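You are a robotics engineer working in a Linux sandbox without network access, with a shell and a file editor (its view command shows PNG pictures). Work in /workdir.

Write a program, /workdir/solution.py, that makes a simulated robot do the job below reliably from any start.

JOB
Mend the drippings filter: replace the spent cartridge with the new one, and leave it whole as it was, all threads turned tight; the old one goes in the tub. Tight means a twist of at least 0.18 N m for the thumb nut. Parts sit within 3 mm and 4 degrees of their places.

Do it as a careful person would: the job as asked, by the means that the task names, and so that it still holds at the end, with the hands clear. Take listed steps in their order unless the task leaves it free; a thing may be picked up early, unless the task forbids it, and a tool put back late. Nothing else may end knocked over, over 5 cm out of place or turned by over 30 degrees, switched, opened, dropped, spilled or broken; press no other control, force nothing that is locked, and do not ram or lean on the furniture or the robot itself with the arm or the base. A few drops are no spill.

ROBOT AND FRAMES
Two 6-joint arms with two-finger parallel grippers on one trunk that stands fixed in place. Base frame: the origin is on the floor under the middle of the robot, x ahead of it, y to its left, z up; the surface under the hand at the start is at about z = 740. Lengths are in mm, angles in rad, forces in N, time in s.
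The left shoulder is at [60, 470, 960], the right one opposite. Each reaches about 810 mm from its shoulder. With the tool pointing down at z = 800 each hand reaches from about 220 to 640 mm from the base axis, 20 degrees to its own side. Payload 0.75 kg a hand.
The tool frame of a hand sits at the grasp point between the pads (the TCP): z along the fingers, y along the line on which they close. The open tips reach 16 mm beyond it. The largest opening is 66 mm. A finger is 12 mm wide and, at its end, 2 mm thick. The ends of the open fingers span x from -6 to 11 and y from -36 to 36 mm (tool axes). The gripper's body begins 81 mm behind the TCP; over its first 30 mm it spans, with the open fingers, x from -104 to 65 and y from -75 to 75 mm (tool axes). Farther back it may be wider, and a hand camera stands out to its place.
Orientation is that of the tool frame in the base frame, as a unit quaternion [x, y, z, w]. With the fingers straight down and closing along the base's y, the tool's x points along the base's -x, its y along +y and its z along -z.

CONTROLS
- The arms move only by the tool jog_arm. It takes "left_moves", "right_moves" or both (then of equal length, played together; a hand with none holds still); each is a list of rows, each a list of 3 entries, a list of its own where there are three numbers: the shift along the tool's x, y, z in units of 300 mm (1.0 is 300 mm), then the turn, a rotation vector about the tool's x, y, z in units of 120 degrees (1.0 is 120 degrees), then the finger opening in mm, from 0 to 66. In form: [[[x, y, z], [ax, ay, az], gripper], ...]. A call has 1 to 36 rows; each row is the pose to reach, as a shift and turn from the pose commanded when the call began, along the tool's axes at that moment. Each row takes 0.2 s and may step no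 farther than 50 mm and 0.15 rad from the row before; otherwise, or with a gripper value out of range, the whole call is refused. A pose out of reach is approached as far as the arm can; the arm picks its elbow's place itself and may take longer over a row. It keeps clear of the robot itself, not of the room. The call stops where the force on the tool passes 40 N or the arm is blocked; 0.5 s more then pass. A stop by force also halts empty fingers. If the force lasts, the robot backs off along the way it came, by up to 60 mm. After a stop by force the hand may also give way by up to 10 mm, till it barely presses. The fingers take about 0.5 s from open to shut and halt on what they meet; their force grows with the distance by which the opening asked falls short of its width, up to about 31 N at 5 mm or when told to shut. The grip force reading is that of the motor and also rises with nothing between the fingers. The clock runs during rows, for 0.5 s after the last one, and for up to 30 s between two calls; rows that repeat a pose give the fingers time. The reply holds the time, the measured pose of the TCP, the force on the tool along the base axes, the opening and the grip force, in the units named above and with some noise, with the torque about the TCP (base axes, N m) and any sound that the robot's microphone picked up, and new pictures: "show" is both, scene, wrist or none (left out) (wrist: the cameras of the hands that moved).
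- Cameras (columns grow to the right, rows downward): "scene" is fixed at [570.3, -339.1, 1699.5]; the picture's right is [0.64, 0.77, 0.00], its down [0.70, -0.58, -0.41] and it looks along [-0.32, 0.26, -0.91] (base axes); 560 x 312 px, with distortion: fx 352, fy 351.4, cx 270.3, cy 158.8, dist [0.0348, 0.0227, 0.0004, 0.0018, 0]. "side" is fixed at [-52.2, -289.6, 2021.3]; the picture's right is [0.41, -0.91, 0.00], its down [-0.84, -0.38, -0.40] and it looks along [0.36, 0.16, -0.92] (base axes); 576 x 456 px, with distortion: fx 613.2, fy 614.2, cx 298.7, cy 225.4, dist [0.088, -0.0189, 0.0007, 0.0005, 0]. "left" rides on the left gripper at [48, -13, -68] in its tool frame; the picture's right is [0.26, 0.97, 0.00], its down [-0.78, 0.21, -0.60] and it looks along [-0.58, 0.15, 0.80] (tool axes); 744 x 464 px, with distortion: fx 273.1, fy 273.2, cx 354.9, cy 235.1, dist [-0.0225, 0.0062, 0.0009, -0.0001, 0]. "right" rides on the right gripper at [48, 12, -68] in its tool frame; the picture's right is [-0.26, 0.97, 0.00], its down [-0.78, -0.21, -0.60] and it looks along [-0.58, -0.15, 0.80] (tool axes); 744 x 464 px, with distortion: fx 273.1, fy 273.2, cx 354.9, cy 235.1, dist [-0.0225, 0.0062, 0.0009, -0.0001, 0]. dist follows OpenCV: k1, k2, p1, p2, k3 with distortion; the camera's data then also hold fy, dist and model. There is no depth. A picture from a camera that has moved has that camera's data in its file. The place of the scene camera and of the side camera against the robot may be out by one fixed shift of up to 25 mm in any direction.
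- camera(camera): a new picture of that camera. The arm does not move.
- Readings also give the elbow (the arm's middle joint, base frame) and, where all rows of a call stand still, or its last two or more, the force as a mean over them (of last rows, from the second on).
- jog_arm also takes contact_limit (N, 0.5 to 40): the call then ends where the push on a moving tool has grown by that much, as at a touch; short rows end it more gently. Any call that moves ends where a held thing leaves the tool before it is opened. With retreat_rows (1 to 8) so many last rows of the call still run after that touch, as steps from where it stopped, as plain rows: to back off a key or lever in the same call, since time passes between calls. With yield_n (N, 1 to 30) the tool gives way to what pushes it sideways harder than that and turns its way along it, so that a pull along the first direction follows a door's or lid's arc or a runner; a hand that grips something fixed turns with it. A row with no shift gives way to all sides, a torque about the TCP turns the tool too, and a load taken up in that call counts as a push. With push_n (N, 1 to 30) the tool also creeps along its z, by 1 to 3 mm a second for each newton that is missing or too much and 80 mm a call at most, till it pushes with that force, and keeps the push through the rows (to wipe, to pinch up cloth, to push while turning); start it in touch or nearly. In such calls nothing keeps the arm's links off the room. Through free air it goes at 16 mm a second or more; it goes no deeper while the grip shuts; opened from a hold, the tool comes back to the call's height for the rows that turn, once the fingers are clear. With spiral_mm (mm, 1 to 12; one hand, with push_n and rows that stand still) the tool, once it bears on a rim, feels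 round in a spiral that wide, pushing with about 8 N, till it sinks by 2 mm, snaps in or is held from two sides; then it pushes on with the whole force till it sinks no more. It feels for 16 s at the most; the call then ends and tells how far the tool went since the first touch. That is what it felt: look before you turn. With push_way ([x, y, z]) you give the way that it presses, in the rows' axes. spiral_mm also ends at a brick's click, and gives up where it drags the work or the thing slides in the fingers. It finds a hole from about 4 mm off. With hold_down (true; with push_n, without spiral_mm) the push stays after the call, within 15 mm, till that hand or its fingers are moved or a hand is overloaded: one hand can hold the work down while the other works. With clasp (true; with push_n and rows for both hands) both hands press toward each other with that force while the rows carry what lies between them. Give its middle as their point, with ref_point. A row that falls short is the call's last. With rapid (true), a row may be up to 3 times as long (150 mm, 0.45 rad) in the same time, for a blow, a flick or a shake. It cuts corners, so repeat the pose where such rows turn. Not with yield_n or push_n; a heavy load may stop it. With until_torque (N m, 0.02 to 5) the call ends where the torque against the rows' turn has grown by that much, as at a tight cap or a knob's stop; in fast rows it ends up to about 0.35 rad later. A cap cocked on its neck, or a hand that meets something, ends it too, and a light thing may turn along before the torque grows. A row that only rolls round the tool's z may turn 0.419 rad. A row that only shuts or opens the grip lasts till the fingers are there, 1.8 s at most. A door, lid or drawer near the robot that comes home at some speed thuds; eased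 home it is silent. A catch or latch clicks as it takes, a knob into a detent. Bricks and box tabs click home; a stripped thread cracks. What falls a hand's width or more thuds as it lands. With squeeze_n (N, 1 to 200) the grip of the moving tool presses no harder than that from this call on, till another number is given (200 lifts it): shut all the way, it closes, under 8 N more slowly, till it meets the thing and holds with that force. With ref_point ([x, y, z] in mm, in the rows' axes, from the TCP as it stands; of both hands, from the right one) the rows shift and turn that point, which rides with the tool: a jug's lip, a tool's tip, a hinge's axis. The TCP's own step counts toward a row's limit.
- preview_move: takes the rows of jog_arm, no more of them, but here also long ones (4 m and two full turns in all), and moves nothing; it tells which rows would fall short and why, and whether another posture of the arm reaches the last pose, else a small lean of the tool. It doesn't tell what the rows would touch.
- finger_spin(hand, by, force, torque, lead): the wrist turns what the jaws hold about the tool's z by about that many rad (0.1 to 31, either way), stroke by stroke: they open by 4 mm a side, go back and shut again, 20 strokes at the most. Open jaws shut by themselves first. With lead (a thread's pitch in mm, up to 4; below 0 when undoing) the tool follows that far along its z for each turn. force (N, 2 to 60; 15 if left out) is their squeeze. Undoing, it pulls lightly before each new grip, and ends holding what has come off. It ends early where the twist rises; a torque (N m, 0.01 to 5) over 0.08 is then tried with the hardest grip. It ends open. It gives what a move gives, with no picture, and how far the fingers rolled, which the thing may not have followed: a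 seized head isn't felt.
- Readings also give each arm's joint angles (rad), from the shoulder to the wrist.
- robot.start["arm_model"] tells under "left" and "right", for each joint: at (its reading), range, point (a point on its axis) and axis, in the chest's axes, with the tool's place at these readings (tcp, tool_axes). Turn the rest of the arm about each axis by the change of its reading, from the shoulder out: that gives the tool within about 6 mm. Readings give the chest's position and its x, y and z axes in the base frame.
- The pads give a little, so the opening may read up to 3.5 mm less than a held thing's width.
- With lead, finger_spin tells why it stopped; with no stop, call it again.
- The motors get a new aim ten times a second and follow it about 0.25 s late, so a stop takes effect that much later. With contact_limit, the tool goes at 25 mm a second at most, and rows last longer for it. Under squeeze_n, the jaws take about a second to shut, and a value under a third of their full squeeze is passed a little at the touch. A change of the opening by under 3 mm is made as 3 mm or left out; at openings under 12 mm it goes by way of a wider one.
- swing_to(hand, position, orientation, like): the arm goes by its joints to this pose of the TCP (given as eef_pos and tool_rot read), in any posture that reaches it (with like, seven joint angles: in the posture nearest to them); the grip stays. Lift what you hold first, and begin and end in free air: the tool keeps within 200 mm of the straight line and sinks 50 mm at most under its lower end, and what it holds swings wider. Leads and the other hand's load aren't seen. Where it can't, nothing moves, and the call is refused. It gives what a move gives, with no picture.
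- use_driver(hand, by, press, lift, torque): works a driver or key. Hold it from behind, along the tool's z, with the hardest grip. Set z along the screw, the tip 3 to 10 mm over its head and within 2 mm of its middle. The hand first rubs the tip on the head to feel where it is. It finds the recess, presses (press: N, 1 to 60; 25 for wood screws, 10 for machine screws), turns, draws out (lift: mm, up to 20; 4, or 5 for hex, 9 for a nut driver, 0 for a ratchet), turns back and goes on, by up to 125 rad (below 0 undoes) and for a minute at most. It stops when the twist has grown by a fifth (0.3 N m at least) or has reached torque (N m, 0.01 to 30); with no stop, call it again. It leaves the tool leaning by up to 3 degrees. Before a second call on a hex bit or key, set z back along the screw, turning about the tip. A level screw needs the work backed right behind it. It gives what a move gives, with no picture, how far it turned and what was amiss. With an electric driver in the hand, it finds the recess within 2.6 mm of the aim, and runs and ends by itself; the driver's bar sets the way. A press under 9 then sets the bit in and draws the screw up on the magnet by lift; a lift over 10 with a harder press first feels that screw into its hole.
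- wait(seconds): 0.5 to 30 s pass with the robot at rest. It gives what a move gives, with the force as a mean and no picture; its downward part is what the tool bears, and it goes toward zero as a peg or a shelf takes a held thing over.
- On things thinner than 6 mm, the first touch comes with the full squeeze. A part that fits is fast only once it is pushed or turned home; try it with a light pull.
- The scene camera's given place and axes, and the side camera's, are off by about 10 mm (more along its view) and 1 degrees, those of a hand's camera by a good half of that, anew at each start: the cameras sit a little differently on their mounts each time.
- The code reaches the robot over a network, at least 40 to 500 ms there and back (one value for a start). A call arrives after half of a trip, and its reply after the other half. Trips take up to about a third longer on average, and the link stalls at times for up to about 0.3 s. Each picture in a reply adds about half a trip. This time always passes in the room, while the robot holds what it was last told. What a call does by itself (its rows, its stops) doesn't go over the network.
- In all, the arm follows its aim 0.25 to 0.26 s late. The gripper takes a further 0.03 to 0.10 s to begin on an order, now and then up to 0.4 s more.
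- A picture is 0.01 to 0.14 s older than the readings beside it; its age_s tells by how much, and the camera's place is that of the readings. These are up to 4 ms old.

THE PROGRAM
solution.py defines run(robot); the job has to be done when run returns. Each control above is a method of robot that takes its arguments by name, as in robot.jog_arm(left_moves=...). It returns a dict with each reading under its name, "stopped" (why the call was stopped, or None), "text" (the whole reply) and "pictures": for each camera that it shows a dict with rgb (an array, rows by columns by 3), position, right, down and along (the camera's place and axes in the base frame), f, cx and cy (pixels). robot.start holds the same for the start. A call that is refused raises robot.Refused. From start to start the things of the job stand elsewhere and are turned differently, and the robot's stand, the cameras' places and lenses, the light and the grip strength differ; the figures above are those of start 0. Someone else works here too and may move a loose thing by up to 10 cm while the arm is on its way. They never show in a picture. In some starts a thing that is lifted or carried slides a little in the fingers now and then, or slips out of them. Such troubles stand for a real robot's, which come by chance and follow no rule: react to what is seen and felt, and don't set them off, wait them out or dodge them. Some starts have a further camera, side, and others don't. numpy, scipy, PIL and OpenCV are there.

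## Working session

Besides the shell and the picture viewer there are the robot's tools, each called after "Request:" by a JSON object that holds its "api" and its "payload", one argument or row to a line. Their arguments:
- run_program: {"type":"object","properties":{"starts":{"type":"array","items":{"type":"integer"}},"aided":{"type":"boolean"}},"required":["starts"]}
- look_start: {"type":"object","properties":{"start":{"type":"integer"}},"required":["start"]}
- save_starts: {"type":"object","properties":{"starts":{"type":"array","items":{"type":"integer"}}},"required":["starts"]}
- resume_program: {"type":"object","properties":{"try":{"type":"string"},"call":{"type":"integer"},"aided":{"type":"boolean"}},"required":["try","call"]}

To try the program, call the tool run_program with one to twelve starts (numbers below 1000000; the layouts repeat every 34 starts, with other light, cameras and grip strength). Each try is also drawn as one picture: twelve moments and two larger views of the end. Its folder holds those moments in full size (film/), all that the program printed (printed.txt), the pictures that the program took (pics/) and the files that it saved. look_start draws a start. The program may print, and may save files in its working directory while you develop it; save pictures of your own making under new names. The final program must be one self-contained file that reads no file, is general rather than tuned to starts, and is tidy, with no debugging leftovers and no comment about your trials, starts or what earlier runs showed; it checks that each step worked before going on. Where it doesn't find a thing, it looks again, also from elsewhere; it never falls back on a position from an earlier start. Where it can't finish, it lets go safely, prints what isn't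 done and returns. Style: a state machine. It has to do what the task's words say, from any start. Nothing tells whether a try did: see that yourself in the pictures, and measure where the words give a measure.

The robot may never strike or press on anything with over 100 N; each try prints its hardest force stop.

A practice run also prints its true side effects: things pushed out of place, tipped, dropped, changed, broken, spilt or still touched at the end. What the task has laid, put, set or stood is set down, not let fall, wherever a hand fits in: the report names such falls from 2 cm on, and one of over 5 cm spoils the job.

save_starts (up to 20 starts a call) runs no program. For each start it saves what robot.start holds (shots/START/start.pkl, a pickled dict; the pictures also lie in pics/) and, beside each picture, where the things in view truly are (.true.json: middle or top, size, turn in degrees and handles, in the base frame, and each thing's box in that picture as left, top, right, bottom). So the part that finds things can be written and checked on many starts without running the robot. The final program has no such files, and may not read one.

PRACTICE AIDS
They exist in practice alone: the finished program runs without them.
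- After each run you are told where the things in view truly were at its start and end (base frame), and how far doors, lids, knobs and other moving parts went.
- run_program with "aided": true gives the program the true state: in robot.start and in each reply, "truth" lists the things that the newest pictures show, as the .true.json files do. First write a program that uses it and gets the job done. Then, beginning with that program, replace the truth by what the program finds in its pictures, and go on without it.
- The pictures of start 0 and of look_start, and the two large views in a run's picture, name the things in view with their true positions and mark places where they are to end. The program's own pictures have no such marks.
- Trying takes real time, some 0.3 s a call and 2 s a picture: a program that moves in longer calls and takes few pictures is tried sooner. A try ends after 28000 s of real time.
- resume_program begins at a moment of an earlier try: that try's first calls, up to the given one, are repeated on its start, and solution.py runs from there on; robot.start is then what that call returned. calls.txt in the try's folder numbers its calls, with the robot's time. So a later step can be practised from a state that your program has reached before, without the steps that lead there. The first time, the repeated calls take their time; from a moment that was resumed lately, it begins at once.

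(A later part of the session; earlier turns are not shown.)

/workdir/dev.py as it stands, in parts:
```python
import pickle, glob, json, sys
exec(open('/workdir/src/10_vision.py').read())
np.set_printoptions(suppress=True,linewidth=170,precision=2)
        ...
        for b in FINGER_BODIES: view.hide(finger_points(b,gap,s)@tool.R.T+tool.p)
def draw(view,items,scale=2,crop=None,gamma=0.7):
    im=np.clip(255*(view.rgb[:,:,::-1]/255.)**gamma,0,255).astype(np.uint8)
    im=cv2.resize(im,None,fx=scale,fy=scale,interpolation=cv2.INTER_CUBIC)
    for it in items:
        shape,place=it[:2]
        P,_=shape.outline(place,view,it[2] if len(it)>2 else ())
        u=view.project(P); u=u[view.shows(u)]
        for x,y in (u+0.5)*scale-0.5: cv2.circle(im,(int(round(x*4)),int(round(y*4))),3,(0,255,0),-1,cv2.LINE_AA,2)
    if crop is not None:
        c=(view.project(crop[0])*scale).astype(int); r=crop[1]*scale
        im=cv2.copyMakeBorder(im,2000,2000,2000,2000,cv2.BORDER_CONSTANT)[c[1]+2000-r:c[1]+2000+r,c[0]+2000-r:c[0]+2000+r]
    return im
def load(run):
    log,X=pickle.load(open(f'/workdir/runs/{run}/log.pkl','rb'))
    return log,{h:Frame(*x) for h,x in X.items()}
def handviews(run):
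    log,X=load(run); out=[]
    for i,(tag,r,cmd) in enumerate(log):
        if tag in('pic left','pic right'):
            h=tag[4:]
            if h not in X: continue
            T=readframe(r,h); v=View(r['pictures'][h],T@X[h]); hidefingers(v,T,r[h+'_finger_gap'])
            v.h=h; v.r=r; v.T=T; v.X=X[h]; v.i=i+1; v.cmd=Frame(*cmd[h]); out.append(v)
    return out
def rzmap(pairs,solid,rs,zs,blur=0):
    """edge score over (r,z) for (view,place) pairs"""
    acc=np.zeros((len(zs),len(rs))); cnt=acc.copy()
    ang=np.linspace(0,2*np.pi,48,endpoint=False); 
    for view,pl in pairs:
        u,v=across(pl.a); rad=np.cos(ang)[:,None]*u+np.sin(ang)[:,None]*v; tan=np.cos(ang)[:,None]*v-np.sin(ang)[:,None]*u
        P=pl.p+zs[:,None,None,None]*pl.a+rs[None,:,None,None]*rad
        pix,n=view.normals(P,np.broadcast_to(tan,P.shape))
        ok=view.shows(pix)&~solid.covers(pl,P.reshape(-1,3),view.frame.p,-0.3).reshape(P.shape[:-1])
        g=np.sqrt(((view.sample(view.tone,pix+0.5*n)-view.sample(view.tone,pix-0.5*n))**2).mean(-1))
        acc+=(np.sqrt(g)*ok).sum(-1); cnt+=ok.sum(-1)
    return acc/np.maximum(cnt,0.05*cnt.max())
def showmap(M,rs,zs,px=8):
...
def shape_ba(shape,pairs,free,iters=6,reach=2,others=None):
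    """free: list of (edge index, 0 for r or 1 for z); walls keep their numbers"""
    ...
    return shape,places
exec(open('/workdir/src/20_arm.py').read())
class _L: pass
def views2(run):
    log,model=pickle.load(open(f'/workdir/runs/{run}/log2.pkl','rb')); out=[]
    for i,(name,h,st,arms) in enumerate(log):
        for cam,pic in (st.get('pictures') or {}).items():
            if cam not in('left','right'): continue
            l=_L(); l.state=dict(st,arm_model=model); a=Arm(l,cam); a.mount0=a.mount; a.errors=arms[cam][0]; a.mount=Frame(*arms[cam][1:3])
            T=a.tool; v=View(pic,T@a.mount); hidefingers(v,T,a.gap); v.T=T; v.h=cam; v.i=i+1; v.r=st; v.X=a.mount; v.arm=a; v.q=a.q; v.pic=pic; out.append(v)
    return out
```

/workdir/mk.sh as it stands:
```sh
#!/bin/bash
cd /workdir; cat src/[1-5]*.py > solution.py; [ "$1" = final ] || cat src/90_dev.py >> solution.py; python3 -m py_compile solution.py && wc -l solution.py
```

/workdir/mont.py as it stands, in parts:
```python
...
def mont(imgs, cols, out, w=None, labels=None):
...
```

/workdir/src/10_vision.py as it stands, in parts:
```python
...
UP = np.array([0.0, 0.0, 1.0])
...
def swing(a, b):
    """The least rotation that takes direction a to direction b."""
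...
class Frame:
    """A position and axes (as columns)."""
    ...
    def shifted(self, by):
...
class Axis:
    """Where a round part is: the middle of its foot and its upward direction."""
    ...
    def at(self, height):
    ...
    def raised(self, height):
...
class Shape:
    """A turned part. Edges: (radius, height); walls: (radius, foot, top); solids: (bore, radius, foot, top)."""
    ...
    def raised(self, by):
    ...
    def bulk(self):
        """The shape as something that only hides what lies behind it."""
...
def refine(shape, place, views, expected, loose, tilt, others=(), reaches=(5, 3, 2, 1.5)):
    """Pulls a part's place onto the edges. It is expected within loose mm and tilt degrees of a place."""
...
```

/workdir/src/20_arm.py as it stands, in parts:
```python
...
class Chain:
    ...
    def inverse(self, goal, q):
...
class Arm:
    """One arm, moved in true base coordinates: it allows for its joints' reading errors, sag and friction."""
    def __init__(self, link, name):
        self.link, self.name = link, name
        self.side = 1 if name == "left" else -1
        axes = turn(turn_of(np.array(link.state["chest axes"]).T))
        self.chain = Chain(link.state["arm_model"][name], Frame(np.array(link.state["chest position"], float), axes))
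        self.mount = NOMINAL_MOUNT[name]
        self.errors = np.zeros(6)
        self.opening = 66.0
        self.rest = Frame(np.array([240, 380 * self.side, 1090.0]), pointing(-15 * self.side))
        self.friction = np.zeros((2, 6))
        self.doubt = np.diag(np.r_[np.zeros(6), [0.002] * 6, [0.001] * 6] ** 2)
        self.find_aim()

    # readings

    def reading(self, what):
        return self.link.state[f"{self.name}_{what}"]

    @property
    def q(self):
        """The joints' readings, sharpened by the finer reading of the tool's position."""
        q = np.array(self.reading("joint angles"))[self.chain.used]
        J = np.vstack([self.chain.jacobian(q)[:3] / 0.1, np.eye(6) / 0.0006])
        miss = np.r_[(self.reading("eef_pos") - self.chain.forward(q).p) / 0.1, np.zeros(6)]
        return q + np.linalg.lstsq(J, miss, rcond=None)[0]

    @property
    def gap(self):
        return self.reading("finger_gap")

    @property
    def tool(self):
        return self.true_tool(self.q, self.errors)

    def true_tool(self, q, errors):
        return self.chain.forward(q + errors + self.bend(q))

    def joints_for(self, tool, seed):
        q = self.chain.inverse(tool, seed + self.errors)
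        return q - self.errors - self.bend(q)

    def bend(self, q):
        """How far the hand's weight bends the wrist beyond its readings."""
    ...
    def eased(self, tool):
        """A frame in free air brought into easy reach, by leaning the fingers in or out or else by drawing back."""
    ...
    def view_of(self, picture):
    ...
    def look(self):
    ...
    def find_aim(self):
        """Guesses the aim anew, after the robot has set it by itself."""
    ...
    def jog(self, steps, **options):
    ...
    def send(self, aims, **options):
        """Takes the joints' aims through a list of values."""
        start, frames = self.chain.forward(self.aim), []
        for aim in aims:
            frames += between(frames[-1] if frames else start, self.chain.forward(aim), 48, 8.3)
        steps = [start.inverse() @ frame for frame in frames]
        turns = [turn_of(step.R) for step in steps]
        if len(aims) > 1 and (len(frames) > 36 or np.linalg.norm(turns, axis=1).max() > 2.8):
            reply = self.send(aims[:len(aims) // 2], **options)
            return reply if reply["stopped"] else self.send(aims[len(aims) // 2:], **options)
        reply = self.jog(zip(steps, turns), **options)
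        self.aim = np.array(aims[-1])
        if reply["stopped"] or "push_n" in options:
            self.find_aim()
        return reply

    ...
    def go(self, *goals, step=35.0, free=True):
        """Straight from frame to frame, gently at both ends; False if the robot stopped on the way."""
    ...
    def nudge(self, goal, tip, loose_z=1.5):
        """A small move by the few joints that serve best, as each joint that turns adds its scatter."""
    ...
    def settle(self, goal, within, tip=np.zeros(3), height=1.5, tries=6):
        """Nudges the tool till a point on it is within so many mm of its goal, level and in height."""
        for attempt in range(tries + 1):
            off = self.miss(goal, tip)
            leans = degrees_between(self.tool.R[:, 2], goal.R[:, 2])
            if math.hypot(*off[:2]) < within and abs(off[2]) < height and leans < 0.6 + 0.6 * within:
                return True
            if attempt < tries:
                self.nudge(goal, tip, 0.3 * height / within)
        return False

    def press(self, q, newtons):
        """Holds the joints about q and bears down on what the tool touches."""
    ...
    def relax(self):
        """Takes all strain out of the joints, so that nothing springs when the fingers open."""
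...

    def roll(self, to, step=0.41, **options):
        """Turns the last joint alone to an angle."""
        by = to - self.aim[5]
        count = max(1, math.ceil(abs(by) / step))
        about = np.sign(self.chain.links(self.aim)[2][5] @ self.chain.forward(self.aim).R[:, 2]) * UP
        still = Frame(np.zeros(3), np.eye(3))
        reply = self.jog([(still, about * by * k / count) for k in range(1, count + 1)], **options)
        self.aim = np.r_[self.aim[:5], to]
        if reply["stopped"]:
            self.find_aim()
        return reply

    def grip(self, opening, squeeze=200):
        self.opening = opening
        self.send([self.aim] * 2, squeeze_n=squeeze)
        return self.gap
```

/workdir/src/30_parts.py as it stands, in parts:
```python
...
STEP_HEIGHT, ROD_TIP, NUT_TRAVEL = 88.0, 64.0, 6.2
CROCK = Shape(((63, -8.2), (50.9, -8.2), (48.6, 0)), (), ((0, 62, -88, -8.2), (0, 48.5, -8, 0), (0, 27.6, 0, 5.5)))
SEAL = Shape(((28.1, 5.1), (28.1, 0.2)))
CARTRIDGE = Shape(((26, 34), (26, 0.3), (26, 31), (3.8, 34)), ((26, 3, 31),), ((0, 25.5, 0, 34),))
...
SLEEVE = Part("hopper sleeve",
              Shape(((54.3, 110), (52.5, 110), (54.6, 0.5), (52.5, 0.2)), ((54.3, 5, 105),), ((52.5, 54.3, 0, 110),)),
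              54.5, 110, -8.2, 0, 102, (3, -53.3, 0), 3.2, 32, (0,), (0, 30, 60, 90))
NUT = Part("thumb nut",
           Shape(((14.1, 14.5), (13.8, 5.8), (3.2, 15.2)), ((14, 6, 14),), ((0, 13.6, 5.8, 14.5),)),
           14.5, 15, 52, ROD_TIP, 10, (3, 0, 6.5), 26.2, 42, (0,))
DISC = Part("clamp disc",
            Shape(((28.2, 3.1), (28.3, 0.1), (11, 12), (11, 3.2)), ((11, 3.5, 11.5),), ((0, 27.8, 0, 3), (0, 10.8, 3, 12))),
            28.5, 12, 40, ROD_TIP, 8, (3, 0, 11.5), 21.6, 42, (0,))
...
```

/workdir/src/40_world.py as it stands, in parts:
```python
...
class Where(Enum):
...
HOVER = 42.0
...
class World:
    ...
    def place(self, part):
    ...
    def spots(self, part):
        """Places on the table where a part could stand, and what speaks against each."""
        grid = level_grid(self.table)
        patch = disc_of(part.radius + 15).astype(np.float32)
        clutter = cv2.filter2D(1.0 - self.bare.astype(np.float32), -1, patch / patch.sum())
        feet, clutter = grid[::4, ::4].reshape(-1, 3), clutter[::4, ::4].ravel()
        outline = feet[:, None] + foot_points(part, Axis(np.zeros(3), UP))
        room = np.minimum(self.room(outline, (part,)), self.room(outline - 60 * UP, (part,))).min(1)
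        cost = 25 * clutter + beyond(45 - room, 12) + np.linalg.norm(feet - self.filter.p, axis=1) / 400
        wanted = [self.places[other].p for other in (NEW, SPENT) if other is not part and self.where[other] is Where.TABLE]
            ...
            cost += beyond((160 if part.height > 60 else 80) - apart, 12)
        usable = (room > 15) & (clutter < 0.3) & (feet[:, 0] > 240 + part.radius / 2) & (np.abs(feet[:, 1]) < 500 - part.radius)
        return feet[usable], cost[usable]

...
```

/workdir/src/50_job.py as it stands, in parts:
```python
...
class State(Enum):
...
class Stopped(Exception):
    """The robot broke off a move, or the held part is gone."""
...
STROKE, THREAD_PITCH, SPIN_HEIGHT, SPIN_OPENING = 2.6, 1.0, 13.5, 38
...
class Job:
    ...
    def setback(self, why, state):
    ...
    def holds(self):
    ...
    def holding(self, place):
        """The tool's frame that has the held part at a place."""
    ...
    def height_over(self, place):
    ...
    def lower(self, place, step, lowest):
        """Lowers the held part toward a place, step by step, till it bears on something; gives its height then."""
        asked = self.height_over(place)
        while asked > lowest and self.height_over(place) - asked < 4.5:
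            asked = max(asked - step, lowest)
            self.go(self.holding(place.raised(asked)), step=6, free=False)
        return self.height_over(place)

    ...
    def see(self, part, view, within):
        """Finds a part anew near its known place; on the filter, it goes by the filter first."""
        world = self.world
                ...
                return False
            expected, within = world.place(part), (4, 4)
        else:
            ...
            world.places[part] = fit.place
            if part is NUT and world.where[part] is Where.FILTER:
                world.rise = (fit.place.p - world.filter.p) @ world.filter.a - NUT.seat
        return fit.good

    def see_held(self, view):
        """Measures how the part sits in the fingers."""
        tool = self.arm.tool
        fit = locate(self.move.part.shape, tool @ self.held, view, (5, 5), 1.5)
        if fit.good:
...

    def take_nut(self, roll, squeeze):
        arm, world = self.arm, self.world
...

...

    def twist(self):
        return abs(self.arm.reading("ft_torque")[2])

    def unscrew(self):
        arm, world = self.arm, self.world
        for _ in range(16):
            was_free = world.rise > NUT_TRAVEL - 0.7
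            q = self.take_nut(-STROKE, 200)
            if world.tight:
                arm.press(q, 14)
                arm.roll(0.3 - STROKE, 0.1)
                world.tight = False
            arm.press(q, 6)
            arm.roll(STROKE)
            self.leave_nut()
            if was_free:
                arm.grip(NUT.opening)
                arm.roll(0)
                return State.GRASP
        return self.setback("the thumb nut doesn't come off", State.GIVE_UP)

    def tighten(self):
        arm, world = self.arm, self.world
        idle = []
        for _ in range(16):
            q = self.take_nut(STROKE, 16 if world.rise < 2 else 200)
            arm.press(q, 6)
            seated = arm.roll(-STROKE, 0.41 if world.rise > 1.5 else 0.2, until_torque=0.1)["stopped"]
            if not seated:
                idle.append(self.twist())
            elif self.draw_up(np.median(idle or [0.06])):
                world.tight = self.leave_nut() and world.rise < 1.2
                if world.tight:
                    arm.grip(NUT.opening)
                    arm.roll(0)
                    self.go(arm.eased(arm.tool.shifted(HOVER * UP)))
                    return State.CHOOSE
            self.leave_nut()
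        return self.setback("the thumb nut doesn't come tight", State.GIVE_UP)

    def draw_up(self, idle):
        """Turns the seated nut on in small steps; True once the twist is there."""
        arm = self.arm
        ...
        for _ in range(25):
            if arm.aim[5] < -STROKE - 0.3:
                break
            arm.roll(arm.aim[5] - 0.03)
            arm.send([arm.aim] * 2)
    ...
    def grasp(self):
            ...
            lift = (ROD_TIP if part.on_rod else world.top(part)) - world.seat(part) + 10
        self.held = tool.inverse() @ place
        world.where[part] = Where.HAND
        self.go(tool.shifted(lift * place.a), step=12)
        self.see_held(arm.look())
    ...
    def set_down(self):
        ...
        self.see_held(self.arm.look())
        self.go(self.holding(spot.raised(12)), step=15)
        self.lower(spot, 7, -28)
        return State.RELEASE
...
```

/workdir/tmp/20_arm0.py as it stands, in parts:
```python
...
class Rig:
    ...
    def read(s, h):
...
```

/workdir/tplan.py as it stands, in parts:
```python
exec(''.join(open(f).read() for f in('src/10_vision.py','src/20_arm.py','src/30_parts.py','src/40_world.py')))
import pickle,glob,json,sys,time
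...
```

```bash
cd /workdir && grep -ih -o "crack.*\|sound.*\|heard.*" runs/023*/log.txt | sort | uniq -c | head -5; cat > dv.py <<'EOF'
import pickle, glob, json, sys
exec(''.join(open(f'/workdir/src/{f}.py').read() for f in('10_vision','20_arm','30_parts','40_world')))
np.set_printoptions(suppress=True,linewidth=170,precision=2)
from mont import mont
_src=open('/workdir/dev.py').read()
exec(_src[_src.index('def draw'):_src.index('def load')]); exec(_src[_src.index('def rzmap'):_src.index("exec(open('/workdir/src/20")])
class _L: pass
class Run:
    def __init__(s,name):
        s.dir=f'/workdir/runs/{name}'; s.log,s.model=pickle.load(open(s.dir+'/log2.pkl','rb'))
        s.fits=[dict(call=c,who=w,shape=Shape(*sh),expected=Axis(*e),place=Axis(*p),share=a,count=n,others=[(Shape(*x),Axis(*y)) for x,y in o],within=wi,tilt=t) for c,w,sh,e,p,a,n,o,wi,t in pickle.load(open(s.dir+'/fits.pkl','rb'))]
    def arm(s,call):
        name,h,st,arms=s.log[call-1]; l=_L(); l.state=dict(st,arm_model=s.model); a=Arm(l,h); a.errors=arms[h][0]; a.mount=Frame(*arms[h][1:3]); a.friction=arms[h][3]; a.aim=arms[h][5]; return a
    def view(s,call):
        a=s.arm(call); pic=dict(s.log[call-1][2]['pictures'][a.name],rgb=cv2.imread(f'{s.dir}/pics/{call:03d}_{a.name}.png')[:,:,::-1]); v=a.view_of(pic); v.arm=a; v.truth={t['name']:t for t in s.log[call-1][2].get('truth',[]) if 'centre' in t}; return v
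    def show(s,calls,out='/workdir/tmp/m.png',cols=2,scale=1,who=None):
        ims=[draw(s.view(c),[(f['shape'],f['place'],f['others']) for f in s.fits if f['call']==c and (who is None or f['who']==who)],scale) for c in calls]
        mont(ims,cols,out,None,calls)
EOF
python3 -c "
exec(open('dv.py').read())
r=Run('023_start0'); a=[draw(r.view(c),[(f['shape'],f['place'],f['others']) for f in r.fits if f['call']==c],1) for c in (71,77,87)]
r=Run('023_start12'); a+=[draw(r.view(c),[(f['shape'],f['place'],f['others']) for f in r.fits if f['call']==c],1) for c in (150,)]
mont(a,2,'tmp/m.png')"
```

```text
[ WARN:0@0.464] global loadsave.cpp:275 findDecoder imread_('/workdir/runs/023_start0/pics/071_left.png'): can't open/read file: check file path/integrity
Traceback (most recent call last):
  File "<string>", line 3, in <module>
    r=Run('023_start0'); a=[draw(r.view(c),[(f['shape'],f['place'],f['others']) for f in r.fits if f['call']==c],1) for c in (71,77,87)]
                                 ~~~~~~^^^
  File "<string>", line 15, in view
TypeError: 'NoneType' object is not subscriptable
```

View /workdir/tmp/m.png

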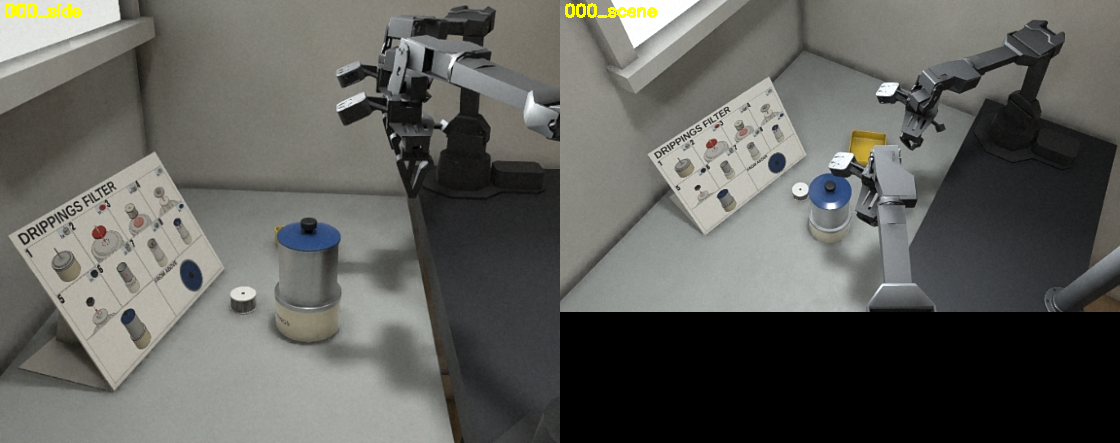

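```bash
cd /workdir && ls runs/023_start0/pics/*.png | wc -l; grep -c wrist runs/023_start0/log.txt; python3 - <<'EOF'
s=open('dv.py').read()
s=s.replace("        s.fits=[","        s.pics=dict(zip([i+1 for i,l in enumerate(s.log) if l[2]['pictures']],[f for f in sorted(glob.glob(s.dir+'/pics/*.png'),key=lambda f:int(f.split('/')[-1].split('_')[0])) if '/000_' not in f]))\n        s.fits=[")
s=s.replace("cv2.imread(f'{s.dir}/pics/{call:03d}_{a.name}.png')","cv2.imread(s.pics[call])")
open('dv.py','w').write(s)
EOF
python3 -c "
exec(open('dv.py').read())
r=Run('023_start0'); a=[draw(r.view(c),[(f['shape'],f['place'],f['others']) for f in r.fits if f['call']==c],1) for c in (71,77,87)]
r=Run('023_start12'); a+=[draw(r.view(c),[(f['shape'],f['place'],f['others']) for f in r.fits if f['call']==c],1) for c in (150,)]
mont(a,2,'tmp/m.png')"
```

```text
46
42
```

View /workdir/tmp/m.png

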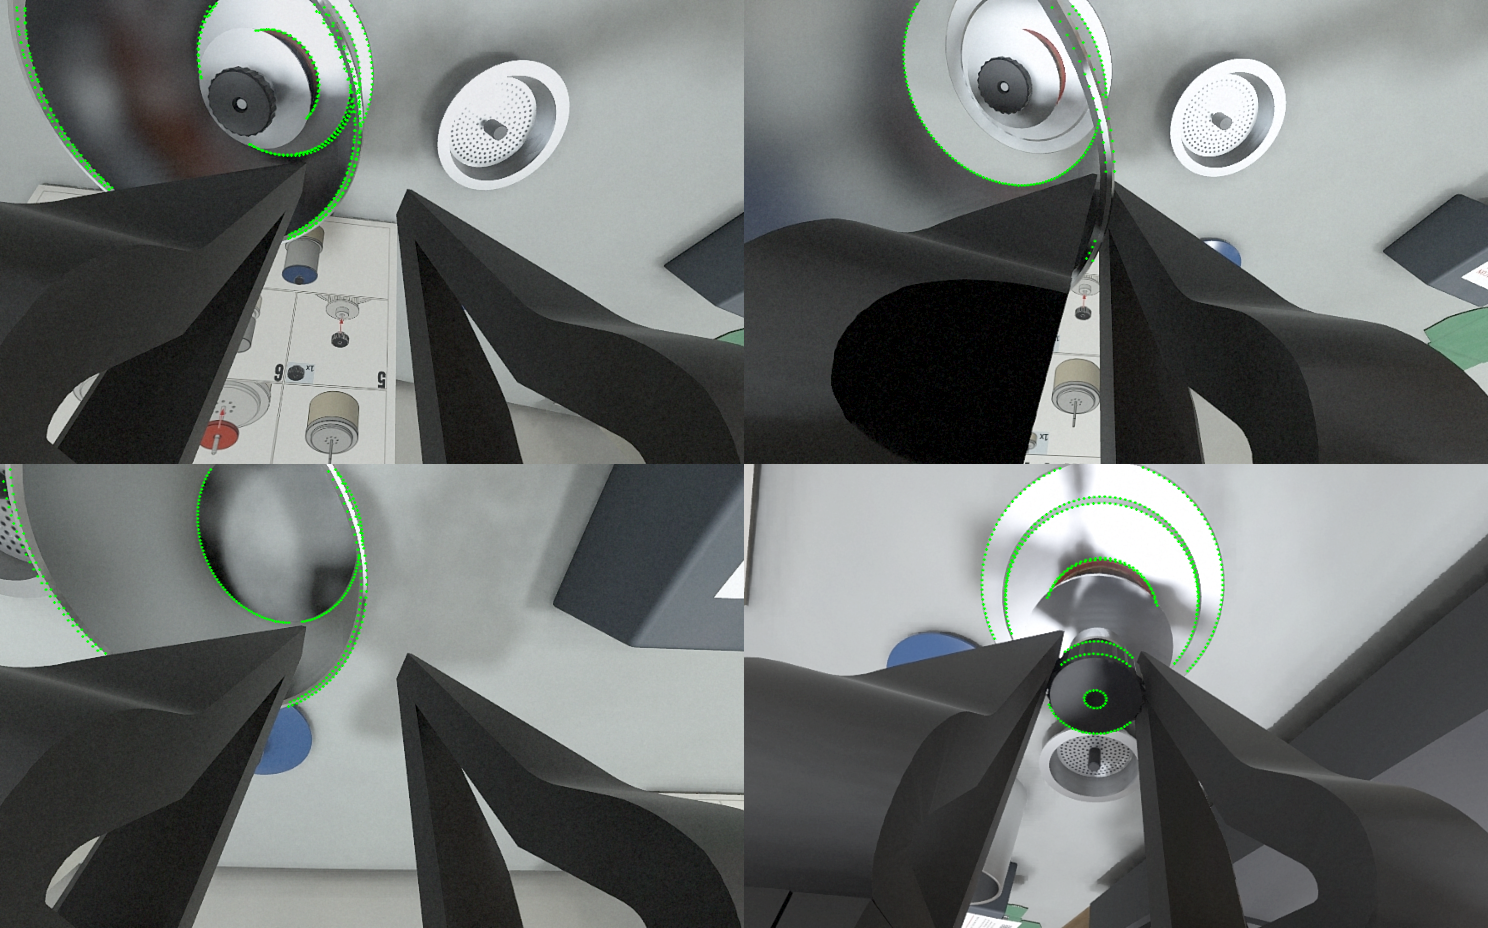

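```bash
cd /workdir && cat > tmp/t.py <<'EOF'
exec(open('dv.py').read())
pairs=[];oth=[]
for n in ('023_start0','023_start5','023_start12'):
    r=Run(n)
    for f in r.fits:
        if f['who']=='see' and f['shape'].edges[0][1]==110:
            g=[x for x in r.fits if x['call']==f['call'] and x['who']=='see_filter']
            if not g: continue
            v=r.view(f['call']); S=CROCK+SEAL+DISC.shape.raised(40)+NUT.shape.raised(52)+CARTRIDGE.raised(6).bulk()
            fit=refine(S,g[0]['place'],[v],Axis(g[0]['place'].p,UP),5,1.5,[(SLEEVE.shape,f['place'])]); print(n,f['call'],fit.share,fit.count,fit.place.p-g[0]['place'].p,np.degrees(fit.place.a[:2]))
            pairs.append((v,fit.place.raised(-8.2)))
rs=np.arange(44,62,0.2); ims=[]
for zs in(np.arange(100,120,0.2),np.arange(-8,12,0.2)):
    M=rzmap(pairs,Shape((),(),((52.5,53,5,105),)),rs,zs); ims.append(showmap(M,rs,zs,25))
mont(ims,2,'tmp/m.png')
EOF
python3 tmp/t.py; python3 - <<'EOF'
import pickle
log,_=pickle.load(open('/workdir/runs/023_start0/log2.pkl','rb'))
seen={}
for l in log:
    for t in l[2].get('truth',[]) or []:
        if 'size' in t: seen[t['name']]=t['size']
print(seen)
EOF
```

```text
023_start0 71 0.7763258238180133 300 [-0.11  0.05  1.49] [ 0.5  -0.34]
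023_start0 73 0.6884370919380272 292 [ 0.15 -0.08  0.67] [ 0.39 -0.31]
023_start5 72 0.6319294673508892 312 [ 0.1   0.14 -0.07] [ 0.16 -0.06]
023_start5 74 0.6291030012880501 325 [-0.31  0.23 -0.99] [ 0.09 -0.11]
023_start12 70 0.7307675059888543 302 [0.06 0.07 0.45] [ 0.23 -0.5 ]
023_start12 72 0.668183607182773 294 [ 0.07 -0.12  0.61] [ 0.13 -0.35]
{'drippings crock': [127.0, 127.0, 152.0], 'new cartridge': [53.0, 51.0, 34.0], 'hopper sleeve': [109.0, 109.0, 110.0], 'strainer basket': [117.0, 117.0, 28.0], 'filter lid': [116.0, 116.0, 39.0], 'scrap': [124.0, 114.0], 'tub': [130.0, 120.0, 40.0], 'kit label': [76.0, 114.0, 0.0], 'label feeder': [120.0, 118.0, 75.0], 'drippings filter leaflet': [420.0, 193.0, 265.0], 'red seal disc': [57.0, 55.0, 6.0], 'clamp disc': [57.0, 55.0, 12.0], 'thumb nut': [28.0, 28.0, 15.0], 'spent cartridge': [53.0, 51.0, 34.0]}
```

View /workdir/tmp/m.png

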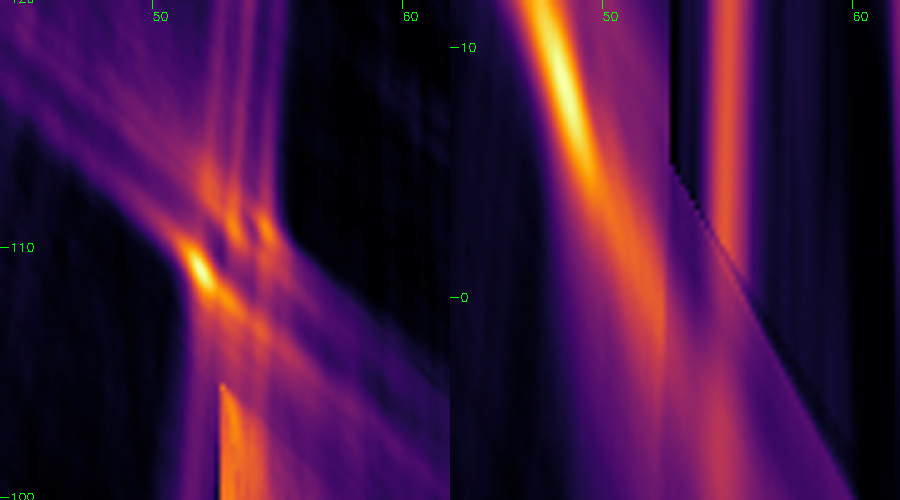

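```bash
cd /workdir && cat > tmp/t.py <<'EOF'
exec(open('dv.py').read())
pairs=[];oth=[]
S=Shape(((54.4,110),(51.7,108.6),(53,110),(54.5,0.3),(51.6,0.2)),((54.4,5,105),),((51.6,54.4,0,108.6),))
for n in ('023_start0','023_start5','023_start12'):
    r=Run(n)
    for f in r.fits:
        if f['who'] in('see','see_held') and f['shape'].edges[0][1]==110:
            v=r.view(f['call']); fit=refine(S,f['place'],[v],f['expected'],5,1.5,f['others']); pairs.append((v,fit.place)); oth.append(f['others'])
S2,pl=shape_ba(S,pairs,[(1,0),(1,1),(2,0),(2,1),(3,0),(4,0)],others=oth)
for (v,p),o in zip(pairs,oth):
    f=refine(S2,p,[v],p,5,1.5,o); print('%.2f/%d'%(f.share,f.count),f.spread[:3],np.degrees(f.spread[3:]),np.degrees(f.place.a[:2]))
EOF
python3 tmp/t.py
cat > tmp/t2.py <<'EOF'
exec(open('dv.py').read())
for n in ('023_start0','023_start12'):
    r=Run(n)
    for f in r.fits:
        if f['who']=='see' and f['shape'].edges[0][1]==14.5:
            g=[x for x in r.fits if x['call']==f['call'] and x['who']=='see_filter']
            if not g: continue
            v=r.view(f['call']); F=g[0]['place']; rise=(f['place'].p-F.p)@F.a
            a=refine(g[0]['shape'],F,[v],Axis(F.p,UP),5,5); 
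            S=g[0]['shape']+NUT.shape.raised(rise); b=refine(S,F,[v],Axis(F.p,UP),5,5)
            d=refine(DISC.shape,F.raised(40),[v],Axis(F.at(40),UP),5,0.5,[(NUT.shape,f['place'])])
            print(f['call'],'roll %.1f'%v.arm.q[5],'tool',-np.degrees(v.arm.tool.R[:2,2]),'crock',np.degrees(a.place.a[:2]),np.degrees(a.spread[3:]),'joint',np.degrees(b.place.a[:2]),'%.2f %.2f'%(a.share,b.share),'nut',(f['place'].p-a.place.p)[:2],'disc',d.place.p-a.place.p,'%.2f'%d.share)
EOF
python3 tmp/t2.py
```

```text
edges [(54.4, 110.0, '0.49/843'), (51.76, 108.4, '0.49/895'), (53.1, 109.91, '0.58/864'), (54.79, 0.3, '0.64/278'), (52.01, 0.2, '0.78/652')]
0.63/231 [0.22 0.15 0.33] [0.38 0.44] [-1.66  0.3 ]
0.82/162 [0.13 0.09 0.21] [0.17 0.18] [ 0.29 -0.26]
0.83/76 [0.24 0.17 0.75] [0.21 0.23] [ 0.42 -0.95]
0.63/64 [0.36 0.12 1.12] [0.36 0.17] [0.11 0.1 ]
0.75/239 [0.16 0.06 0.14] [0.26 0.19] [ 0.34 -0.05]
0.42/313 [0.13 0.08 0.2 ] [0.35 0.22] [-0.26  0.46]
0.55/279 [0.11 0.05 0.1 ] [0.2  0.16] [-0.79 -0.13]
0.65/210 [0.13 0.06 0.09] [0.17 0.06] [-0.27  0.71]
0.74/208 [0.11 0.09 0.08] [0.12 0.12] [0.27 0.36]
0.76/339 [0.07 0.07 0.09] [0.13 0.13] [ 0.29 -0.18]
0.63/264 [0.14 0.06 0.14] [0.31 0.22] [-0.94 -1.28]
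0.81/195 [0.15 0.05 0.31] [0.19 0.11] [-0.24 -0.58]
0.68/87 [0.23 0.11 0.12] [0.25 0.13] [ 1.32 -0.24]
0.71/118 [0.16 0.1  0.11] [0.22 0.14] [ 0.4  -1.27]
0.84/275 [0.13 0.07 0.09] [0.21 0.16] [0.19 0.03]
89 roll 0.0 tool [0.48 0.11] crock [ 0.05 -0.31] [0.28 0.33] joint [ 0.29 -0.28] 0.72 0.71 nut [ 0.32 -0.16] disc [ 0.2  -0.2  40.42] 0.50
91 roll -0.0 tool [ 0.66 -0.79] crock [ 0.19 -0.22] [0.25 0.27] joint [ 0.18 -0.21] 0.68 0.67 nut [-0.1  -0.18] disc [ 0.24 -0.25 40.49] 0.55
101 roll 2.6 tool [-0.31 -0.22] crock [0.09 0.45] [0.24 0.3 ] joint [0.07 0.13] 0.65 0.63 nut [ 0.1  -0.07] disc [ 0.2   0.01 40.76] 0.79
109 roll 2.6 tool [-0.36  0.53] crock [0.14 0.36] [0.25 0.3 ] joint [ 0.21 -0.03] 0.67 0.64 nut [ 0.28 -0.18] disc [ 0.12 -0.24 40.72] 0.78
119 roll 2.6 tool [-0.77  1.25] crock [0.07 0.13] [0.24 0.28] joint [ 0.18 -0.  ] 0.67 0.64 nut [ 0.42 -0.23] disc [ 0.05 -0.47 40.69] 0.77
129 roll 2.6 tool [-1.12  1.53] crock [-0.44  0.95] [0.23 0.28] joint [-0.08  0.76] 0.67 0.59 nut [ 0.76 -0.82] disc [ 0.27 -0.76 40.59] 0.78
139 roll 2.6 tool [-1.68  1.82] crock [-0.32  0.95] [0.24 0.3 ] joint [-0.1   0.52] 0.67 0.60 nut [ 0.75 -0.75] disc [ 0.26 -0.69 40.7 ] 0.72
149 roll 2.6 tool [-1.76  1.91] crock [0.03 0.34] [0.26 0.31] joint [0.13 0.25] 0.68 0.66 nut [-0.25  2.54] disc [ 0.09 -0.64 40.87] 0.68
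159 roll 2.6 tool [-1.81  1.43] crock [-0.15  0.89] [0.23 0.29] joint [0.1  0.68] 0.65 0.58 nut [ 0.89 -0.87] disc [ 0.51 -0.39 40.66] 0.72
170 roll 2.6 tool [-0.83  0.95] crock [0.   0.63] [0.26 0.3 ] joint [0.33 0.35] 0.71 0.66 nut [0.63 0.05] disc [ 0.46 -0.17 40.87] 0.68
88 roll 0.0 tool [0.24 0.15] crock [ 0.11 -0.47] [0.3  0.33] joint [ 0.14 -0.53] 0.77 0.76 nut [ 0.02 -0.37] disc [ 0.01 -0.34 40.46] 0.53
90 roll 0.0 tool [ 0.36 -0.62] crock [ 0.47 -0.15] [0.26 0.27] joint [ 0.18 -0.39] 0.73 0.70 nut [-0.22 -0.35] disc [ 0.13 -0.36 40.23] 0.55
100 roll 2.6 tool [ 0.67 -0.44] crock [-0.13  0.24] [0.24 0.28] joint [-0.01 -0.25] 0.72 0.67 nut [-0.01 -0.47] disc [ 0.13 -0.19 40.56] 0.82
108 roll 2.6 tool [-0.63  0.59] crock [-0.37  0.49] [0.26 0.3 ] joint [-0.05 -0.11] 0.75 0.69 nut [ 0.2  -0.31] disc [ 0.12 -0.07 40.52] 0.74
115 roll 2.6 tool [-0.84  0.61] crock [-0.41  0.5 ] [0.25 0.3 ] joint [ 0.09 -0.11] 0.76 0.70 nut [ 0.34 -0.29] disc [ 0.14 -0.08 40.57] 0.76
122 roll 2.6 tool [-0.88  0.64] crock [-0.56  0.65] [0.22 0.29] joint [-0.39  0.53] 0.76 0.68 nut [ 0.5  -0.57] disc [ 0.26  0.16 40.6 ] 0.76
130 roll 2.6 tool [-1.12  1.28] crock [-0.51  0.68] [0.24 0.3 ] joint [ 0.2  -0.05] 0.76 0.69 nut [ 0.54 -0.64] disc [ 0.26  0.28 40.4 ] 0.67
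140 roll 2.6 tool [-1.65  1.42] crock [-0.47  0.75] [0.23 0.28] joint [-0.29  0.54] 0.78 0.70 nut [ 0.72 -0.91] disc [ 0.37  0.33 40.58] 0.68
150 roll 2.6 tool [-2.34  1.64] crock [-0.61  0.82] [0.23 0.3 ] joint [0.02 0.1 ] 0.77 0.68 nut [ 0.66 -0.57] disc [ 0.44  0.23 40.62] 0.68
```

```bash
cd /workdir && python3 - <<'EOF'
def sub(f,*pairs):
    s=open(f).read()
    for a,b in zip(pairs[::2],pairs[1::2]):
        assert s.count(a)==1,(f,a,s.count(a)); s=s.replace(a,b)
    open(f,'w').write(s)
open('ed.py','w').write('''def sub(f,*pairs):
    f='/workdir/src/'+f; s=open(f).read()
    for a,b in zip(pairs[::2],pairs[1::2]):
        assert s.count(a)==1,(f,a,s.count(a)); s=s.replace(a,b)
    open(f,'w').write(s)
def block(f,start,end,new):
    f='/workdir/src/'+f; s=open(f).read(); assert s.count(start)==1,(start,s.count(start)); i=s.index(start); j=s.index(end,i+1)
    open(f,'w').write(s[:i]+new+s[j:])
''')
EOF
python3 - <<'EOF'
import sys; sys.path.insert(0,'/workdir')
from ed import *
sub('30_parts.py',"Shape(((54.3, 110), (52.5, 110), (54.6, 0.5), (52.5, 0.2)), ((54.3, 5, 105),), ((52.5, 54.3, 0, 110),)),",
"""Shape(((54.4, 110), (53.1, 109.9), (51.8, 108.4), (54.7, 0.3), (52, 0.2)), ((54.4, 5, 105),),
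                    ((51.9, 54.4, 0, 108.4),)),""")
sub('20_arm.py','''        if reply["stopped"] or "push_n" in options:''','''        if reply["stopped"] or "out of reach" in reply["text"]:''',
'''        self.opening = 66.0
''','''        self.opening = 66.0
        self.undo = -np.sign(self.chain.axes[5] @ self.chain.tool.R[:, 2])
''',
'''            if math.hypot(*off[:2]) < within and abs(off[2]) < height and leans < 0.6 + 0.6 * within:
                return True
            if attempt < tries:
                self.nudge(goal, tip, 0.3 * height / within)
        return False
''','''            if math.hypot(*off[:2]) < within and abs(off[2]) < height and leans < 1.4:
                return True
            if attempt == 0 and leans >= 1.4:
                self.go(goal)
            elif attempt < tries:
                self.nudge(goal, tip, 0.3 * height / within)
        return False
''')
block('20_arm.py','    def roll(self','    def grip(','''    @property
    def rolled(self):
        """The last joint's aim, counted the way that undoes a screw under the fingers."""
        return self.undo * self.aim[5]

    def roll(self, to, step=0.41, **options):
        """Turns the last joint alone."""
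        by = to - self.rolled
        count = max(1, math.ceil(abs(by) / step))
        still = Frame(np.zeros(3), np.eye(3))
        reply = self.jog([(still, -UP * by * k / count) for k in range(1, count + 1)], **options)
        self.aim = np.r_[self.aim[:5], self.undo * to]
        if reply["stopped"]:
            self.find_aim()
        return reply

''')
sub('40_world.py',"(feet[:, 0] > 240 + part.radius / 2)","(feet[:, 0] > 280 + part.radius / 2)")
sub('50_job.py',
"""            asked = max(asked - step, lowest)""","""            asked = max(asked - step, lowest)""",
"self.height_over(place) - asked < 4.5","self.height_over(place) - asked < 4",
"""        self.go(self.holding(spot.raised(12)), step=15)
        self.lower(spot, 7, -28)""","""        self.go(self.holding(spot.raised(8)), step=15)
        self.lower(spot, 5, -28)""",
"""            if arm.aim[5] < -STROKE - 0.3:
                break
            arm.roll(arm.aim[5] - 0.03)""","""            if arm.rolled < -STROKE - 0.3:
                break
            arm.roll(arm.rolled - 0.03)""",
"""            expected, within = world.place(part), (4, 4)""","""            expected, within = world.place(part), (3, 2)""")
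block('50_job.py','    def take_nut(','    def twist(','''    def take_nut(self, axis, roll, squeeze):
        arm = self.arm
        arm.grip(SPIN_OPENING)
        arm.roll(roll)
        tool = arm.tool
        goal = Frame(self.world.places[NUT].p + SPIN_HEIGHT * axis, swing(tool.R[:, 2], -axis) @ tool.R)
        if np.linalg.norm(goal.p - tool.p) > 5:
            self.go(goal, step=10)
        arm.settle(goal, 0.7, tries=3)
        arm.grip(0, squeeze)
        if not self.holds():
            raise Stopped("the fingers missed the thumb nut")
        return arm.q

    def leave_nut(self, turned):
        """Looks how high the nut stands after a turn, and takes the strain out of the joints."""
        world = self.world
        world.rise = np.clip(world.rise + turned * THREAD_PITCH / (2 * np.pi), 0, NUT_TRAVEL)
        seen = self.see(NUT, self.arm.look(), (5, 4))
        self.arm.relax()
        if not seen:
            raise Stopped("the thumb nut isn't in sight")

''')
block('50_job.py','    def unscrew(','    def draw_up(','''    def unscrew(self):
        arm, world = self.arm, self.world
        axis, free = world.filter.a, 0
        for _ in range(16):
            free += world.rise > NUT_TRAVEL - 0.7
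            q = self.take_nut(axis, -STROKE, 200)
            if world.tight:
                arm.press(q, 14)
                arm.roll(0.3 - STROKE, 0.1)
                world.tight = False
            arm.press(q, 6)
            arm.roll(STROKE)
            self.leave_nut(2 * STROKE)
            if free == 2:
                arm.grip(NUT.opening)
                arm.roll(0)
                return State.GRASP
        return self.setback("the thumb nut doesn't come off", State.GIVE_UP)

    def tighten(self):
        arm, world = self.arm, self.world
        axis, idle = world.filter.a, []
        for _ in range(16):
            q = self.take_nut(axis, STROKE, 16 if world.rise < 2 else 200)
            arm.press(q, 6)
            seated = arm.roll(-STROKE, 0.41 if world.rise > 1.5 else 0.2, until_torque=0.1)["stopped"]
            if not seated:
                idle.append(self.twist())
            drawn_up = seated and self.draw_up(np.median(idle or [0.06]))
            self.leave_nut(arm.rolled - STROKE)
            if drawn_up and world.rise < 1.5:
                world.tight = True
                arm.grip(NUT.opening)
                arm.roll(0)
                self.go(arm.eased(arm.tool.shifted(HOVER * UP)))
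                return State.CHOOSE
        return self.setback("the thumb nut doesn't come tight", State.GIVE_UP)

''')
sub('50_job.py','''        self.held = tool.inverse() @ place
        world.where[part] = Where.HAND
''','''        if part is NUT and world.where[part] is Where.FILTER:
            self.go(tool.shifted(8 * place.a), step=6, free=False)
            if (arm.tool.p - tool.p) @ place.a < 4:
                arm.relax()
                return self.setback("the thumb nut is still on its thread", State.UNSCREW)
        self.held = tool.inverse() @ place
        world.where[part] = Where.HAND
''')
EOF
cd /workdir; ./mk.sh
```

```text
1612 solution.py
```

Request:
{"api": "run_program", "payload": {
  "starts": [0,5,12],
  "aided": true
}}

```text
start 0: the program ran to its end; ended at 278 s after 154 calls; force stops 0; side effects: ff nut is still touched; picture: runs/024_start0/film.png
truly, at the start (base frame, mm): drippings crock middle [397.0, 43.0, 816.0], turned -112.0 degrees; new cartridge middle [396.0, -121.0, 757.0], turned -10.0 degrees; hopper sleeve middle [397.0, 43.0, 875.0], turned -112.0 degrees; strainer basket middle [397.0, 43.0, 918.0], turned -112.0 degrees; filter lid middle [397.0, 43.0, 945.0], turned -112.0 degrees; scrap top [355.0, -305.0, 744.0], turned -113.0 degrees; tub middle [355.0, -305.0, 760.0], turned -113.0 degrees
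truly, at the end (base frame, mm): drippings crock middle [397.0, 43.0, 816.0], turned -111.0 degrees; red seal disc middle [397.0, 43.0, 831.0], turned -111.0 degrees; new cartridge middle [396.0, -121.0, 757.0], turned -10.0 degrees; clamp disc middle [397.0, 43.0, 874.0], turned -111.0 degrees; hopper sleeve middle [398.0, 411.0, 795.0], turned -131.0 degrees; strainer basket middle [371.0, 249.0, 754.0], turned -95.0 degrees; filter lid middle [563.0, 348.0, 759.0], turned -73.0 degrees; thumb nut middle [397.0, 43.0, 893.0], turned 168.0 degrees; spent cartridge middle [397.0, 43.0, 851.0], turned -111.0 degrees; scrap top [355.0, -305.0, 744.0], turned -113.0 degrees; drippings filter leaflet middle [659.0, 24.0, 873.0], turned -75.0 degrees; tub middle [355.0, -305.0, 760.0], turned -113.0 degrees
truly, parts that move: green box right inner wall turns from 90 (shut) to 0 (open) degrees: 0 at the start, 0 to 0 on the way, 0 at the end; green box right wall top turns from 90 (shut) to 0 (open) degrees: 0 at the start, 0 to 0 on the way, 0 at the end; green box right back ear turns from 90 (shut) to 0 (open) degrees: 0 at the start, 0 to 0 on the way, 0 at the end; green box right outer wall turns from 90 (shut) to 0 (open) degrees: 0 at the start, 0 to 0 on the way, 0 at the end
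setback at call 154 UNSCREW the thumb nut isn't in sight
Not done: ["the thumb nut isn't in sight"]

start 5: the program ran to its end; ended at 346 s after 202 calls; force stops 0; side effects: none; picture: runs/024_start5/film.png
truly, at the start (base frame, mm): drippings crock middle [305.0, -70.0, 816.0], turned -81.0 degrees; new cartridge middle [498.0, 73.0, 757.0], turned 81.0 degrees; hopper sleeve middle [305.0, -70.0, 875.0], turned -81.0 degrees; strainer basket middle [305.0, -70.0, 918.0], turned -81.0 degrees; filter lid middle [305.0, -70.0, 945.0], turned -81.0 degrees; scrap top [398.0, -280.0, 744.0], turned -114.0 degrees; tub middle [398.0, -280.0, 760.0], turned -114.0 degrees
truly, at the end (base frame, mm): drippings crock middle [297.0, -72.0, 816.0], turned -75.0 degrees; red seal disc middle [297.0, -72.0, 831.0], turned -75.0 degrees; new cartridge middle [498.0, 73.0, 757.0], turned 81.0 degrees; clamp disc middle [298.0, -72.0, 874.0], turned -75.0 degrees; hopper sleeve middle [321.0, 204.0, 795.0], turned -152.0 degrees; strainer basket middle [468.0, -105.0, 754.0], turned -139.0 degrees; filter lid middle [564.0, -380.0, 759.0], turned -130.0 degrees; spent cartridge middle [297.0, -72.0, 851.0], turned -75.0 degrees; scrap top [398.0, -280.0, 744.0], turned -114.0 degrees; tub middle [398.0, -280.0, 760.0], turned -114.0 degrees; kit label middle [347.0, 650.0, 815.0], turned -90.0 degrees; drippings filter leaflet middle [705.0, -48.0, 873.0], turned -92.0 degrees; label feeder middle [373.0, 650.0, 777.0], turned -90.0 degrees
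setback at call 202 APPROACH the clamp disc isn't where it was
setback at call 202 SEARCH not found
Not done: ["the clamp disc isn't where it was", 'not found']

start 12: the program ran to its end; ended at 862 s after 434 calls; force stops 0; side effects: none; picture: runs/024_start12/film.png
truly, at the start (base frame, mm): drippings crock middle [398.0, 119.0, 816.0], turned -155.0 degrees; new cartridge middle [421.0, -105.0, 757.0], turned 80.0 degrees; hopper sleeve middle [398.0, 119.0, 875.0], turned -155.0 degrees; strainer basket middle [398.0, 119.0, 918.0], turned -155.0 degrees; filter lid middle [398.0, 119.0, 945.0], turned -155.0 degrees; scrap top [280.0, -168.0, 744.0], turned -103.0 degrees; tub middle [280.0, -168.0, 760.0], turned -103.0 degrees
truly, at the end (base frame, mm): drippings crock middle [398.0, 120.0, 816.0], turned -156.0 degrees; red seal disc middle [398.0, 119.0, 831.0], turned -156.0 degrees; new cartridge middle [399.0, 119.0, 851.0], turned -166.0 degrees; clamp disc middle [398.0, 120.0, 874.0], turned -154.0 degrees; hopper sleeve middle [509.0, 447.0, 795.0], turned -151.0 degrees; strainer basket middle [322.0, 285.0, 754.0], turned -119.0 degrees; filter lid middle [485.0, 271.0, 759.0], turned -134.0 degrees; thumb nut middle [398.0, 120.0, 887.0], turned -80.0 degrees; spent cartridge middle [283.0, -175.0, 761.0], turned -140.0 degrees; scrap top [280.0, -169.0, 744.0], turned -103.0 degrees; kit label middle [347.0, 650.0, 815.0], turned -90.0 degrees; label feeder middle [373.0, 650.0, 777.0], turned -90.0 degrees; green box right inner wall middle [304.0, 808.0, 741.0], turned to 0.0 degrees (shut 90.0, open 0.0); tub middle [280.0, -169.0, 760.0], turned -103.0 degrees; green box right wall top middle [304.0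, 843.0, 741.0], turned to 0.0 degrees (shut 90.0, open 0.0); green box right back ear middle [401.0, 885.0, 741.0], turned to 0.0 degrees (shut 90.0, open 0.0)
truly, parts that move: green box right inner wall turns from 90 (shut) to 0 (open) degrees: 0 at the start, 0 to 0 on the way, 0 at the end; green box right wall top turns from 90 (shut) to 0 (open) degrees: 0 at the start, 0 to 0 on the way, 0 at the end; green box right back ear turns from 90 (shut) to 0 (open) degrees: 0 at the start, 0 to 0 on the way, 0 at the end; green box right outer wall turns from 90 (shut) to 0 (open) degrees: 0 at the start, 0 to 0 on the way, 0 at the end; green box right lid wing turns from 90 (shut) to 0 (open) degrees: 0 at the start, 0 to 0 on the way, 0 at the end
setback at call 434 APPROACH the hopper sleeve isn't where it was
setback at call 434 SEARCH not found
Not done: ["the hopper sleeve isn't where it was", 'not found']
```

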